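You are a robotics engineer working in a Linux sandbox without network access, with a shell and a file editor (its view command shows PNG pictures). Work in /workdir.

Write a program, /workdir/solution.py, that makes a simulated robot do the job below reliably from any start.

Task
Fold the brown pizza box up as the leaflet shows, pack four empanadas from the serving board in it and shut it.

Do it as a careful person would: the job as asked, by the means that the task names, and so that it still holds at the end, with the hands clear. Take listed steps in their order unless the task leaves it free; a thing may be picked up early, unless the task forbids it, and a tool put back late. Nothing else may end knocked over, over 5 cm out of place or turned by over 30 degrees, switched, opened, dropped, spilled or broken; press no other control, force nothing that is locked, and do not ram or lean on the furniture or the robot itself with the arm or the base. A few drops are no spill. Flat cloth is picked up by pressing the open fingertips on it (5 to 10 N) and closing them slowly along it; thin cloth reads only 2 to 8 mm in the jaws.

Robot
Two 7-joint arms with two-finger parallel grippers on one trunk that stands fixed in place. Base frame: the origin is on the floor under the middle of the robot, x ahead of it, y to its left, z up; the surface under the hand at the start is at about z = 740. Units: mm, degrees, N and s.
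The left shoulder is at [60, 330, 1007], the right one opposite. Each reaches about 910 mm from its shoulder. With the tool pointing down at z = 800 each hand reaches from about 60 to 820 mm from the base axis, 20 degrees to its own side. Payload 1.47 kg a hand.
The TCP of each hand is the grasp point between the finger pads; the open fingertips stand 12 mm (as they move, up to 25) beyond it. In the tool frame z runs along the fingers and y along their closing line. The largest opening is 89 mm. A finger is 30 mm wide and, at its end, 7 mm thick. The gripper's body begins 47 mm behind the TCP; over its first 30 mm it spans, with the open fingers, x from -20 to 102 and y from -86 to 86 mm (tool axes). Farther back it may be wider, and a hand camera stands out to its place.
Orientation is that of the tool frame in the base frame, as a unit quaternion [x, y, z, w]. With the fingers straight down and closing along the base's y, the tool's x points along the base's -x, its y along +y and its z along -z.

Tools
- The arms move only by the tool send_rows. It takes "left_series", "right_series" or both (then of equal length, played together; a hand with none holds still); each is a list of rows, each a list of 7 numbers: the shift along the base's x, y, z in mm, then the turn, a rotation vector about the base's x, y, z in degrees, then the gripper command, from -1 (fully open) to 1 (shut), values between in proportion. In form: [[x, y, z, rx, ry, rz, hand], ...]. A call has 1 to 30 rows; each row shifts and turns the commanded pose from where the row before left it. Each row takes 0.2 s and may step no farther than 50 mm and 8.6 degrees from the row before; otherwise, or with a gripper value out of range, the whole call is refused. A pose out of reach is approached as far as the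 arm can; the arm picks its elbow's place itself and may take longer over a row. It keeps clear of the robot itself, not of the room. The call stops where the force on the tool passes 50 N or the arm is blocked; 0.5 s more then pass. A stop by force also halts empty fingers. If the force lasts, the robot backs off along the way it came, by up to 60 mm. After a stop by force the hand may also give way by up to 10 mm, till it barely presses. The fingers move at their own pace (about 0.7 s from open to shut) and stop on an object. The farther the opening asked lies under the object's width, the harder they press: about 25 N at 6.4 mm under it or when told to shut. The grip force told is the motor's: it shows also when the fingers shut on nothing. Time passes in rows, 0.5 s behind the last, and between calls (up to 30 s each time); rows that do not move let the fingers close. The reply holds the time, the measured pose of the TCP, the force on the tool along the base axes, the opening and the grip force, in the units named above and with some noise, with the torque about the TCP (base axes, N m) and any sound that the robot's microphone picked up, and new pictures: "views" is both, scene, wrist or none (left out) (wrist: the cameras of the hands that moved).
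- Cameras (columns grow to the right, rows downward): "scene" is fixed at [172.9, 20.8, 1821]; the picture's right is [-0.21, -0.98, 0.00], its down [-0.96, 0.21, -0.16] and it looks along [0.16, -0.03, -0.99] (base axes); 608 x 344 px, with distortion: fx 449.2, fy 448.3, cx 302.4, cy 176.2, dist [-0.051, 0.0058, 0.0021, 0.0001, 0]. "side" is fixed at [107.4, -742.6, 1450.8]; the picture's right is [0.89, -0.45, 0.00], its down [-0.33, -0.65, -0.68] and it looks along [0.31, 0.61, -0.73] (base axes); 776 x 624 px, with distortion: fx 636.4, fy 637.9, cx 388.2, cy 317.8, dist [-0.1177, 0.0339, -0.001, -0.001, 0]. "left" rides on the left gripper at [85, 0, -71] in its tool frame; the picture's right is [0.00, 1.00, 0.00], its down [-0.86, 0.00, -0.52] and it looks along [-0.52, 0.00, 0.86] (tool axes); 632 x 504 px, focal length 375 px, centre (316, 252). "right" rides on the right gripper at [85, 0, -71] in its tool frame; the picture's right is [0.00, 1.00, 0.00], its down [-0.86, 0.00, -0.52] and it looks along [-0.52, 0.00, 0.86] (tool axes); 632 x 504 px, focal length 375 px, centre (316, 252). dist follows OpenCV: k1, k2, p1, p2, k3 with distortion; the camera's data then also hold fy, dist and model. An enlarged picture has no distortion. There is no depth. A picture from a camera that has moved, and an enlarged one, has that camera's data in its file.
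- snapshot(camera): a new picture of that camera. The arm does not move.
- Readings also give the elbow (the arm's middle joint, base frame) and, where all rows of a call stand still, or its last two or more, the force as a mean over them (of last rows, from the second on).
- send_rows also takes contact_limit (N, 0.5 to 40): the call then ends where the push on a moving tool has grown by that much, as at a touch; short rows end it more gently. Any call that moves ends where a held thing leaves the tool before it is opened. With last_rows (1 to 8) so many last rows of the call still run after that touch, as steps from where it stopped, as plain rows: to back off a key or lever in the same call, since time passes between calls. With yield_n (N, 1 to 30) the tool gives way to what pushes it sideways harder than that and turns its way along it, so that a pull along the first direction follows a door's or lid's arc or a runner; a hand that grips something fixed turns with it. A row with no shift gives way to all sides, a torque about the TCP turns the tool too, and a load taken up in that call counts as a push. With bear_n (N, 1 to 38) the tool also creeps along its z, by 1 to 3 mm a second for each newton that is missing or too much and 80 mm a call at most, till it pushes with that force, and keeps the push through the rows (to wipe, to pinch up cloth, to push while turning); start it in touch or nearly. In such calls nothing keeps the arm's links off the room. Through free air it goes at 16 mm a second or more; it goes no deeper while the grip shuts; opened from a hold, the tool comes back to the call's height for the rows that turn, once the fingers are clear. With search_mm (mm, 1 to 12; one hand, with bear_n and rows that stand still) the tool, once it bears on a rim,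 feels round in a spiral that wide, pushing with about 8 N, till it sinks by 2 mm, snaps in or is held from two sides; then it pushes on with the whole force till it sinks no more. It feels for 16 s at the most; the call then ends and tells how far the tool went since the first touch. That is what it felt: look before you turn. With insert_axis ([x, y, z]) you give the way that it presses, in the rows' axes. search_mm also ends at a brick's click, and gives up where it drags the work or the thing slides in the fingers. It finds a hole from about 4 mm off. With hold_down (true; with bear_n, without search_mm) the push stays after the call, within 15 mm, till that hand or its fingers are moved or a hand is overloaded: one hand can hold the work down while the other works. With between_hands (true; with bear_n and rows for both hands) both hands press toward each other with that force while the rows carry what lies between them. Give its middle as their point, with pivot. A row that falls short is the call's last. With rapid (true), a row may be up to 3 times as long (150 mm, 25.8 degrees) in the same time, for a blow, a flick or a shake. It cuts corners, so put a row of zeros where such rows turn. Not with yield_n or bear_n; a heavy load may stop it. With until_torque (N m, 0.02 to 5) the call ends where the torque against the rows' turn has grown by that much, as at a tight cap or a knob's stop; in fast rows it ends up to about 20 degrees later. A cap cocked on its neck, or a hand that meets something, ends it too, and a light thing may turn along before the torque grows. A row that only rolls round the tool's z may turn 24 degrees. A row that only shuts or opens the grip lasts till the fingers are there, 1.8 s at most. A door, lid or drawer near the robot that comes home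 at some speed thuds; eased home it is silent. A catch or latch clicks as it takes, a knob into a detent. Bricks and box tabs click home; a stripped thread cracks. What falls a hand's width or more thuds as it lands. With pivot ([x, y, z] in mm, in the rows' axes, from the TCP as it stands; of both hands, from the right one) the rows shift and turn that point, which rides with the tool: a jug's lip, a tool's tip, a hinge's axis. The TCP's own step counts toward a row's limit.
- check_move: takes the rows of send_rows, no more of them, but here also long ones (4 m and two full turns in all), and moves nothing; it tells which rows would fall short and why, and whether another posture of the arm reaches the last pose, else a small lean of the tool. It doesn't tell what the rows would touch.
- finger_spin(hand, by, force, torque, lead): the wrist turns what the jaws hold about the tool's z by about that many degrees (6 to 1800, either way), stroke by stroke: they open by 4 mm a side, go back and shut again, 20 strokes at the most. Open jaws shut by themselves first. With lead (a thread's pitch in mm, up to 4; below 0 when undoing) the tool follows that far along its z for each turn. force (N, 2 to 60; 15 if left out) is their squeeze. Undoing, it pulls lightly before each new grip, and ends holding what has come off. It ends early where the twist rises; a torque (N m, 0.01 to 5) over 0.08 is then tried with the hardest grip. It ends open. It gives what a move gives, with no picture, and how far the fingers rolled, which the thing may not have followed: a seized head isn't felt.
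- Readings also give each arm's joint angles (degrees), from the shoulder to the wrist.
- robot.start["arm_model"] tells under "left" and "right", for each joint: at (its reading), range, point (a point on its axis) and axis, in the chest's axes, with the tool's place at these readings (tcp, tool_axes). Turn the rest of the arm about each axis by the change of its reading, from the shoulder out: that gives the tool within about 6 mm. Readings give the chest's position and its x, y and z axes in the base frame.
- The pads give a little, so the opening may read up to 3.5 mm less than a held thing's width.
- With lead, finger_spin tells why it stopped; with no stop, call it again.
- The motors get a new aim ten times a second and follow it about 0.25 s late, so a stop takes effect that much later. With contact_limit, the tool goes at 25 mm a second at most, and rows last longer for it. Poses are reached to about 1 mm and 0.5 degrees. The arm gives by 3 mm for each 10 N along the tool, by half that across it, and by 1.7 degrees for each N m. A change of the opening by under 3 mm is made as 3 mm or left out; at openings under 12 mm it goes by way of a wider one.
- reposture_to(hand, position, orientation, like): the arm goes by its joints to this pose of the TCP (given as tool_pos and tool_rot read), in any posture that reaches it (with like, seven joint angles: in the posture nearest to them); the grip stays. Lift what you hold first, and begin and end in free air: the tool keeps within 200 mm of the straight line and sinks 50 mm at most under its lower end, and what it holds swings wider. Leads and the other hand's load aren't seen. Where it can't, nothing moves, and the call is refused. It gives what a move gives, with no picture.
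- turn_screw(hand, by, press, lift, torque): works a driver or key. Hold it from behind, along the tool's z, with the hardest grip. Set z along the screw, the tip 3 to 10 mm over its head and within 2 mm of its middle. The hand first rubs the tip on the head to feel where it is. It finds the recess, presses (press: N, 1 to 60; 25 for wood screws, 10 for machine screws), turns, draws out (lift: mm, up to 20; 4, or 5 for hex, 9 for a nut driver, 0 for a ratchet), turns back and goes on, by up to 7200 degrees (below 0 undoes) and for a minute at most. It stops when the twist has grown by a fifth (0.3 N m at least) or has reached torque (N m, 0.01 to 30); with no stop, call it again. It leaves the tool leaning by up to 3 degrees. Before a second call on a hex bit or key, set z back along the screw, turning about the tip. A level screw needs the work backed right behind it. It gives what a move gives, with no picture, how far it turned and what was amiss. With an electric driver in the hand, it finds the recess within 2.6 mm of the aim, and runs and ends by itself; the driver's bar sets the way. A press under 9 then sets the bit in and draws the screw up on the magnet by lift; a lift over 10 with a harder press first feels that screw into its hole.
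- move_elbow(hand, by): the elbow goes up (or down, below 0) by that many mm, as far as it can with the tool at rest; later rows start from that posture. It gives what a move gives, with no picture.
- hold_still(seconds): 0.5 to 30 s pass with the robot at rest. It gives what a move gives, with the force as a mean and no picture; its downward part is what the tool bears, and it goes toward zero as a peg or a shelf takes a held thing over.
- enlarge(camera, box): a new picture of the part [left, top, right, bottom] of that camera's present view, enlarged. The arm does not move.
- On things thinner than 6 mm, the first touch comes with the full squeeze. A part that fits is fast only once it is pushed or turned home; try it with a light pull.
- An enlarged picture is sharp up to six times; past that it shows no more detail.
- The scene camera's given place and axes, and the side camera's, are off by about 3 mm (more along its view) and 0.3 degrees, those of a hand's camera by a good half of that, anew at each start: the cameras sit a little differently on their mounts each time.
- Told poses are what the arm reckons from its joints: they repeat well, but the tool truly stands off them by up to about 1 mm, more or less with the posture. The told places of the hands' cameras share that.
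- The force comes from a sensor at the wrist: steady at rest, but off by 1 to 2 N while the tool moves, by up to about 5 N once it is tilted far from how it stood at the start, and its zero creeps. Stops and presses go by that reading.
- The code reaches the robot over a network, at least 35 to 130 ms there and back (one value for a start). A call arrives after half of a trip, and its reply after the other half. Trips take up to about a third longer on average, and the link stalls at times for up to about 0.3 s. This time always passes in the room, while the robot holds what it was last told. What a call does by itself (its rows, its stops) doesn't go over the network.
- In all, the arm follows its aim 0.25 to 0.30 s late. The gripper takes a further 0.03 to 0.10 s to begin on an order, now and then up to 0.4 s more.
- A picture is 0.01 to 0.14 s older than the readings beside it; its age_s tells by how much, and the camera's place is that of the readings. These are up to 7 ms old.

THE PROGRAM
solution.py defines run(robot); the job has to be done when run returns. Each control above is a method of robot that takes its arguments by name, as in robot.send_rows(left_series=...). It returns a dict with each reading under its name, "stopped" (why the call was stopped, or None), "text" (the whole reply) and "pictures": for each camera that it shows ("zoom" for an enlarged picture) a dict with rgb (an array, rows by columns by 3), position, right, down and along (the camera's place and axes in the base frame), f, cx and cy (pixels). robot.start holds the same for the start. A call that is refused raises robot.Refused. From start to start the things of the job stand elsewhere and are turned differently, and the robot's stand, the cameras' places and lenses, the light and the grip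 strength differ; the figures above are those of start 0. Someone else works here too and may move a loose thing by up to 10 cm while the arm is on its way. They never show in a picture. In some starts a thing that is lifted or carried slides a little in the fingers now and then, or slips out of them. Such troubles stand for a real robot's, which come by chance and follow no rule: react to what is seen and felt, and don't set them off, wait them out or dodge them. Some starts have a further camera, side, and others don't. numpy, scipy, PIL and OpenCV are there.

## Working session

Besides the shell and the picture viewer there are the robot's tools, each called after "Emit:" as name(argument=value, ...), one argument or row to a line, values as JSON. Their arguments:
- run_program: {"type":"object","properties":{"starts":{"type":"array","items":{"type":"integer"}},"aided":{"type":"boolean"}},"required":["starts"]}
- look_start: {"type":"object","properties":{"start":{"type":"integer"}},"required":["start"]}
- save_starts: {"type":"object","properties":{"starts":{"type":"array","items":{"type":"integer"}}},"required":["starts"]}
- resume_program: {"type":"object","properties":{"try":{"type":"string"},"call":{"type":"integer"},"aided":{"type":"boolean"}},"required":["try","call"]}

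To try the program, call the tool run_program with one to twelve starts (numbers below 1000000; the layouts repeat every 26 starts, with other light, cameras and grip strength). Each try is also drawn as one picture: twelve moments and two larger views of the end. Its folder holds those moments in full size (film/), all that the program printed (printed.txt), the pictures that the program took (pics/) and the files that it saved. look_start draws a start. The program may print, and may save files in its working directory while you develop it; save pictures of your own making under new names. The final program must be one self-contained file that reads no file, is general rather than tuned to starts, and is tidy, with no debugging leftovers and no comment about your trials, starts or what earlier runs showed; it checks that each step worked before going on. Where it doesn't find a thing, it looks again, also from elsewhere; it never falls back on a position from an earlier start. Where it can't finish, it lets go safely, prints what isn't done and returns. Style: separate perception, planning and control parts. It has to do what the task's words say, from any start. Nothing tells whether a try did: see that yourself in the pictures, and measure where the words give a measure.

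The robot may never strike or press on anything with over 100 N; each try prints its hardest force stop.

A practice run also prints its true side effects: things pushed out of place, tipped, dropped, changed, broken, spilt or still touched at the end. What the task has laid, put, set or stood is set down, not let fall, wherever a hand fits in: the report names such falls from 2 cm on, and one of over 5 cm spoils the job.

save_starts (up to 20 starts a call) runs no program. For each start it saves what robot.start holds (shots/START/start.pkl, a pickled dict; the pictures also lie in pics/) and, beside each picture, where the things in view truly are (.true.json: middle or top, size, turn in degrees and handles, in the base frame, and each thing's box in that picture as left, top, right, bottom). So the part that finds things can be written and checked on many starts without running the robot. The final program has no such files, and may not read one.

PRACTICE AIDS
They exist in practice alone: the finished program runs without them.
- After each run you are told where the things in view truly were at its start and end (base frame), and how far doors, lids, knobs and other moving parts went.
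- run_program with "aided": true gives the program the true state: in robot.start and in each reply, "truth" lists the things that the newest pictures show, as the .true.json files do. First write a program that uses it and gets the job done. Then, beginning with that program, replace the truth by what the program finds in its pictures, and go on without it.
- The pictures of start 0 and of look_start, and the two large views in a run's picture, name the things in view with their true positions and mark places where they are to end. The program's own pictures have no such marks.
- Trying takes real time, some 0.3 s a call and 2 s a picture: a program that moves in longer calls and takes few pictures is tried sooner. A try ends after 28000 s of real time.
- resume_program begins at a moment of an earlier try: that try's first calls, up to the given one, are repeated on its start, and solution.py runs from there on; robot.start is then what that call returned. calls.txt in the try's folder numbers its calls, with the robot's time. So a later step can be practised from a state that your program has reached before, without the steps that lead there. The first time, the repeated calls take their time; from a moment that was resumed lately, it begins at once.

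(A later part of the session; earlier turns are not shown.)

```bash
cd /workdir && ls && wc -l src/*.py
```

```text
build.py
col.py
crop.py
dev.py
dry.py
e1.py
e10.py
e11.py
e12.py
e13.py
e14.py
e15.py
e16.py
e17.py
e18.py
e19.py
e2.py
e20.py
e21.py
e22.py
e23.py
e24.py
e25.py
e26.py
e27.py
e28.py
e29.py
e3.py
e30.py
e4.py
e5.py
e6.py
e7.py
e8.py
e9.py
ed.py
fitk.py
fl.sh
geo.py
h_grip.py
h_grip2.py
h_mix.py
h_plate.py
kin.py
lay.py
lg.sh
lib0.py
mont.py
my
off.py
pics
rect.py
runs
shots
solution.py
src
start0
steps.py
steps_onehand.py
summ.py
t10.py
t11.py
t12.py
t2.py
t3.py
t4.py
t5.py
t6.py
t7.py
t8.py
t9.py
t_fit.py
top.py
  172 src/p0_head.py
  371 src/p1_see.py
  360 src/p2_plan.py
  156 src/p3_ctrl.py
  620 src/p4_job.py
 1679 total
```

```bash
cd /workdir && cat src/p0_head.py src/p3_ctrl.py
```

```text
"""Fold a pizza box from its flat blank, pack four empanadas in it and shut it.

The program has four parts: a model of the box, perception (colour classes, a silhouette fit
of the jointed box, the table's free room, empanadas), planning (arm kinematics, where the box
should lie for each fold) and control (the hands, then the steps of the job).

Box frame: u runs across the box toward the robot, v from the front wall toward the lid and
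w up from the table. Lengths are in mm, angles in degrees and forces in N.
"""
import math
import re
from functools import partial
from typing import NamedTuple

import cv2
import numpy as np
from scipy.optimize import least_squares
from scipy.spatial.transform import Rotation

TABLE_Z = 740.0
HANDS = ("left", "right")
U, V, W = np.eye(3)


class Failed(Exception):
    """A step could not be done."""


def cos(angle):
    return math.cos(math.radians(angle))


def sin(angle):
    return math.sin(math.radians(angle))


def wrap(angle):
    return (angle + 180) % 360 - 180


def unit(vector):
    return np.asarray(vector, float) / np.linalg.norm(vector)


def turned(axis, angle):
    """Rotation matrix for a turn about a unit axis."""
    x, y, z = axis
    cross = np.array([[0, -z, y], [z, 0, -x], [-y, x, 0]])
    return np.eye(3) + sin(angle) * cross + (1 - cos(angle)) * cross @ cross


def from_rotvec(vector):
    return Rotation.from_rotvec(np.radians(vector)).as_matrix()


def to_rotvec(matrix):
    return np.degrees(Rotation.from_matrix(matrix).as_rotvec())


# ----------------------------------------------------------------------------------------------
# The box
# ----------------------------------------------------------------------------------------------

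CARD = 3.0
SIDE_U, EAR_V, WALL_V, LID_V, WING_U, FLAP_V = 121.5, 78.2, 81.5, 129.7, 116.6, 282.8
SIDE_HEIGHT, FLAP_LENGTH = 48.5, 40.0
NEAR, FAR = 1, -1
FRONT, BACK = -1, 1


def side_name(side):
    return "near side" if side == NEAR else "far side"


def ear_name(side, end):
    return ("near" if side == NEAR else "far") + (" front ear" if end == FRONT else " back ear")


def wing_name(side):
    return "near wing" if side == NEAR else "far wing"


def blank_panels():
    """Each panel of the flat blank: name -> (parent, point on its crease, way it sticks out, outline)."""
    def mirrored(*half):
        return [*half, *[(-u, v) for u, v in reversed(half)]]

    panels = {
        "base": (None, 0 * U, V, mirrored((123, -WALL_V), (123, WALL_V))),
        "front wall": ("base", -WALL_V * V, -V, mirrored((123.5, -129.5), (123.5, -WALL_V))),
        "wall top": ("front wall", -129.5 * V, -V, mirrored((119.5, -136.6), (119.5, -129.5))),
        "inner wall": ("wall top", -136.6 * V, -V, mirrored((117, -181.5), (119.5, -136.6))),
        "back wall": ("base", WALL_V * V, V, mirrored((123, WALL_V), (123, LID_V))),
        "lid": ("back wall", LID_V * V, V, mirrored((118.5, LID_V), (118.5, FLAP_V))),
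        "flap": ("lid", FLAP_V * V, V, mirrored((113, FLAP_V), (101.5, 323))),
    }
    for s in (NEAR, FAR):
        def across(*points):
            return [(s * u, v) for u, v in points]

        panels[side_name(s)] = ("base", s * SIDE_U * U, s * U,
                                across((SIDE_U, -77), (170, -77), (170, 77), (SIDE_U, 77)))
        for end, tip in ((FRONT, 136.5), (BACK, 132.5)):
            outline = across((125, end * 77), (125, end * tip), (158.5, end * tip),
                             (168.5, end * (tip - 20)), (168.5, end * 77))
            panels[ear_name(s, end)] = (side_name(s), end * EAR_V * V, end * V, outline)
        panels[wing_name(s)] = ("lid", s * WING_U * U, s * U, across(
            (WING_U, 135.5), (128, 138), (140, 150), (150, 164), (157.5, 180), (157.5, 261), (WING_U, 276)))
    return panels


PANELS = blank_panels()


def panel_points(spacing=None):
    """Corners of all panels, or points spaced along their edges: panel index, point, edge direction."""
    found = []
    for index, (_, _, _, outline) in enumerate(PANELS.values()):
        corners = np.array([(u, v, CARD / 2) for u, v in outline])
        for a, b in zip(corners, np.roll(corners, -1, 0)):
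            count = max(1, int(np.linalg.norm(b - a) / spacing)) if spacing else 1
            for share in (np.arange(count) + 0.5) / count if spacing else [0]:
                found.append((index, a + share * (b - a), unit(b - a)))
    return tuple(np.array(column) for column in zip(*found))


CORNER_PANEL, CORNERS, _ = panel_points()
RIM_PANEL, RIM, RIM_WAY = panel_points(5.0)
RIM[(RIM[:, 1] < -181) & (np.abs(np.abs(RIM[:, 0]) - 67.5) < 17)] -= 3 * V  # the inner wall's two tabs


class Box:
    """Where the box lies (x, y, yaw) and how far each crease is folded, all under their names."""

    def __init__(self, values):
        self.values = {**dict.fromkeys(PANELS, 0.0), **values}
        self.origin = np.array([self["x"], self["y"], TABLE_Z])
        self.axes = turned(W, self["yaw"])

    def __getitem__(self, name):
        return self.values[name]

    def changed(self, values):
        return Box({**self.values, **values})

    def to_base(self, local):
        return self.origin + np.asarray(local, float) @ self.axes.T

    def to_local(self, point):
        return (np.asarray(point, float) - self.origin) @ self.axes

    def panel_poses(self):
        """Rotations and shifts that take each panel from the flat blank to the base frame."""
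        poses = {None: (self.axes, self.origin)}
        for name, (parent, crease, out, _) in PANELS.items():
            rot, shift = poses[parent]
            if self[name]:
                fold, pivot = turned((out[1], -out[0], 0), self[name]), crease + W * CARD / 2
                rot, shift = rot @ fold, shift + rot @ (pivot - fold @ pivot)
            poses[name] = rot, shift
        return tuple(np.array([poses[name][k] for name in PANELS]) for k in (0, 1))

    def place(self, panel, flat):
        """Base-frame places of points of the flat blank, given the index of each one's panel."""
        rots, shifts = self.panel_poses()
        return np.einsum("nij,...nj->...ni", rots[panel], flat) + shifts[panel]

    def faces(self, panel, flat):
        """As place, for the card's two faces."""
        return self.place(panel, np.array([flat - W * CARD / 2, flat + W * CARD / 2]))


# ----------------------------------------------------------------------------------------------
# Control
# ----------------------------------------------------------------------------------------------

class Rig:
    """Moves the hands through base-frame poses and keeps track of what they were last told.

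    offsets holds by how much each arm's own reckoning of its place is off.
    """

    ROWS_PER_CALL = 30
    GIVE, SIDEWAYS_GIVE = 0.5, 0.17

    def __init__(self, robot):
        self.robot, self.reply = robot, robot.start
        self.arms = {hand: Arm(robot.start, hand) for hand in HANDS}
        self.offsets = {hand: np.zeros(3) for hand in HANDS}
        self.told = {hand: self.measured(hand) for hand in HANDS}
        self.zero = {hand: np.zeros(3) for hand in HANDS}
        self.holding = {}
        self.clicks = 0

    def measured(self, hand):
        return Pose(np.array(self.reply[hand + "_tool_pos"], float) - self.offsets[hand],
                    Rotation.from_quat(self.reply[hand + "_tool_rot"]).as_matrix(), self.opening(hand))

    def opening(self, hand):
        return float(self.reply[hand + "_opening"])

    def grip_force(self, hand):
        return float(self.reply[hand + "_gripper_force"])

    def force(self, hand):
        return np.array(self.reply[hand + "_ft_force"], float) - self.zero[hand]

    def tare(self, hand):
        self.zero[hand] = np.array(self.reply[hand + "_ft_force"], float)

    def tip_height(self, hand):
        pose = self.measured(hand)
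        return pose.position[2] + pose.rotation[2, 2] * tip_length(pose.opening) - TABLE_Z

    def sync(self, hand):
        self.told[hand] = self.measured(hand).opened(self.told[hand].opening)

    @staticmethod
    def interpolate(start, way, step):
        """One pose for each row that it takes to follow the way."""
        poses = []
        for goal in way:
            shift, turn = goal.position - start.position, to_rotvec(goal.rotation @ start.rotation.T)
            count = max(goal.rows, math.ceil(np.linalg.norm(shift) / step), math.ceil(np.linalg.norm(turn) / 8))
            poses += [Pose(start.position + share * shift, from_rotvec(share * turn) @ start.rotation,
                           start.opening + share * (goal.opening - start.opening))
                      for share in np.arange(1, count + 1) / count]
            start = goal
        return poses

    @staticmethod
    def row(start, goal):
        return [*map(float, goal.position - start.position), *map(float, to_rotvec(goal.rotation @ start.rotation.T)),
                float(np.clip(1 - 2 * goal.opening / OPEN, -1, 1))]

    def move(self, step=40, **ways):
        """Lead hands (left=, right=) through lists of poses; further arguments go to send_rows.

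        Returns True if a contact_limit ended the move. Raises Failed if anything else stops it.
        """
        plans = {hand: self.interpolate(self.told[hand], ways.pop(hand), step) for hand in HANDS if hand in ways}
        while any(plans.values()):
            count = min(self.ROWS_PER_CALL, max(map(len, plans.values())))
            batch = {hand: (plan + [(plan or [self.told[hand]])[-1]] * count)[:count] for hand, plan in plans.items()}
            self.reply = self.robot.send_rows(**ways, **{
                hand + "_series": list(map(self.row, [self.told[hand]] + poses, poses))
                for hand, poses in batch.items()})
            self.clicks += sum(heard.count("click") for heard in re.findall("heard:.*", self.reply["text"]))
            stop = self.reply["stopped"] or ("out of reach" if "out of reach" in self.reply["text"] else None)
            if not stop:
                self.told.update({hand: poses[-1] for hand, poses in batch.items()})
                plans = {hand: plan[count:] for hand, plan in plans.items()}
                continue
            row = re.search(r"row (\d+)", stop)
            done = min(int(row.group(1)), count) if row else count
            for hand, poses in batch.items():
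                self.told[hand] = self.measured(hand).opened(poses[done - 1].opening)
            if "contact_limit" in ways and "as much as was asked" in stop:
                return True
            if "held thing left" not in stop:
                raise Failed("a move was cut short: " + stop)
            plans = {hand: self.interpolate(self.told[hand], plan[done:] or batch[hand][-1:], 1.2 * step)
                     for hand, plan in plans.items()}
        return False

    def grip(self, hand, opening):
        """Set the jaws in a single row, with the hand at rest."""
        self.told[hand] = self.told[hand].opened(opening)
        self.reply = self.robot.send_rows(**{hand + "_series": [self.row(self.told[hand], self.told[hand])]})
        if self.reply["stopped"]:
            self.sync(hand)

    def load(self, hand):
        """The weight that a hand bears, measured at rest."""
        self.reply = self.robot.hold_still(seconds=0.6)
        return -self.force(hand)[2]

    def travel(self, hand, pose):
        """Go through free air by the joints, which also brings the elbow back up."""
        joints = self.arms[hand].inverse(pose)
        if joints is None:
            raise Failed(f"the {hand} hand can't reach {np.round(pose.position)}")
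        if abs(pose.opening - self.told[hand].opening) > 1:
            self.move(**{hand: [self.told[hand].opened(pose.opening).slow(1)]})
        try:
            self.reply = self.robot.reposture_to(
                hand=hand, position=(pose.position + self.offsets[hand]).tolist(), like=joints.tolist(),
                orientation=Rotation.from_matrix(pose.rotation).as_quat().tolist())
        except self.robot.Refused as refusal:
            raise Failed(f"the {hand} arm has no way there: {refusal}")
        self.sync(hand)
        if self.reply["stopped"]:
            raise Failed("a move was cut short: " + self.reply["stopped"])
        self.tare(hand)

    def above(self, hand, pose, height):
        """A pose that is higher and, where the arm is stretched, as much nearer as keeps it in reach."""
        way = (self.arms[hand].shoulder - pose.position) * [1, 1, 0]
        nearer = height ** 2 / 1000 if np.linalg.norm(way) > 560 else 0
        return pose.moved(height * W + nearer * unit(way))

    def pressed(self, hand, pose, force):
        """What to command so that a hand, which gives under load, presses straight down at pose."""
        inward = unit((self.arms[hand].shoulder - pose.position) * [1, 1, 0])
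        return pose.moved(force * (self.SIDEWAYS_GIVE * inward - self.GIVE * W))

    def hold(self, hand, pose, force, pull):
        """Press down at pose, from just above it, and keep pressing while the other hand works.

        pull is a sideways force with which the hand leans against the other hand's coming push.
        """
        self.holding[hand] = pose
        self.move(**{hand: [pose.moved(-W).slow(4), self.pressed(hand, pose, 0.6 * force).slow(3)]})
        if self.force(hand)[2] < 0.6 * force:
            self.move(**{hand: [self.pressed(hand, pose, force).slow(2)]})
        shift = 0.8 * self.GIVE * (self.force(hand) + pull) * [1, 1, 0]
        braced = self.told[hand].moved(shift)
        self.move(**{hand: [braced.slow(3), braced.slow(4)]}, bear_n=float(force), hold_down=True)
        if self.force(hand)[2] < 0.6 * force:
            raise Failed(f"the {hand} hand finds nothing to press on")

    def release(self, hand):
        pose = self.holding.pop(hand, None)
        if pose:
            self.move(**{hand: [pose.moved(2 * W).slow(3), pose.moved(65 * W), self.above(hand, pose, 130)]})
            self.sync(hand)
```

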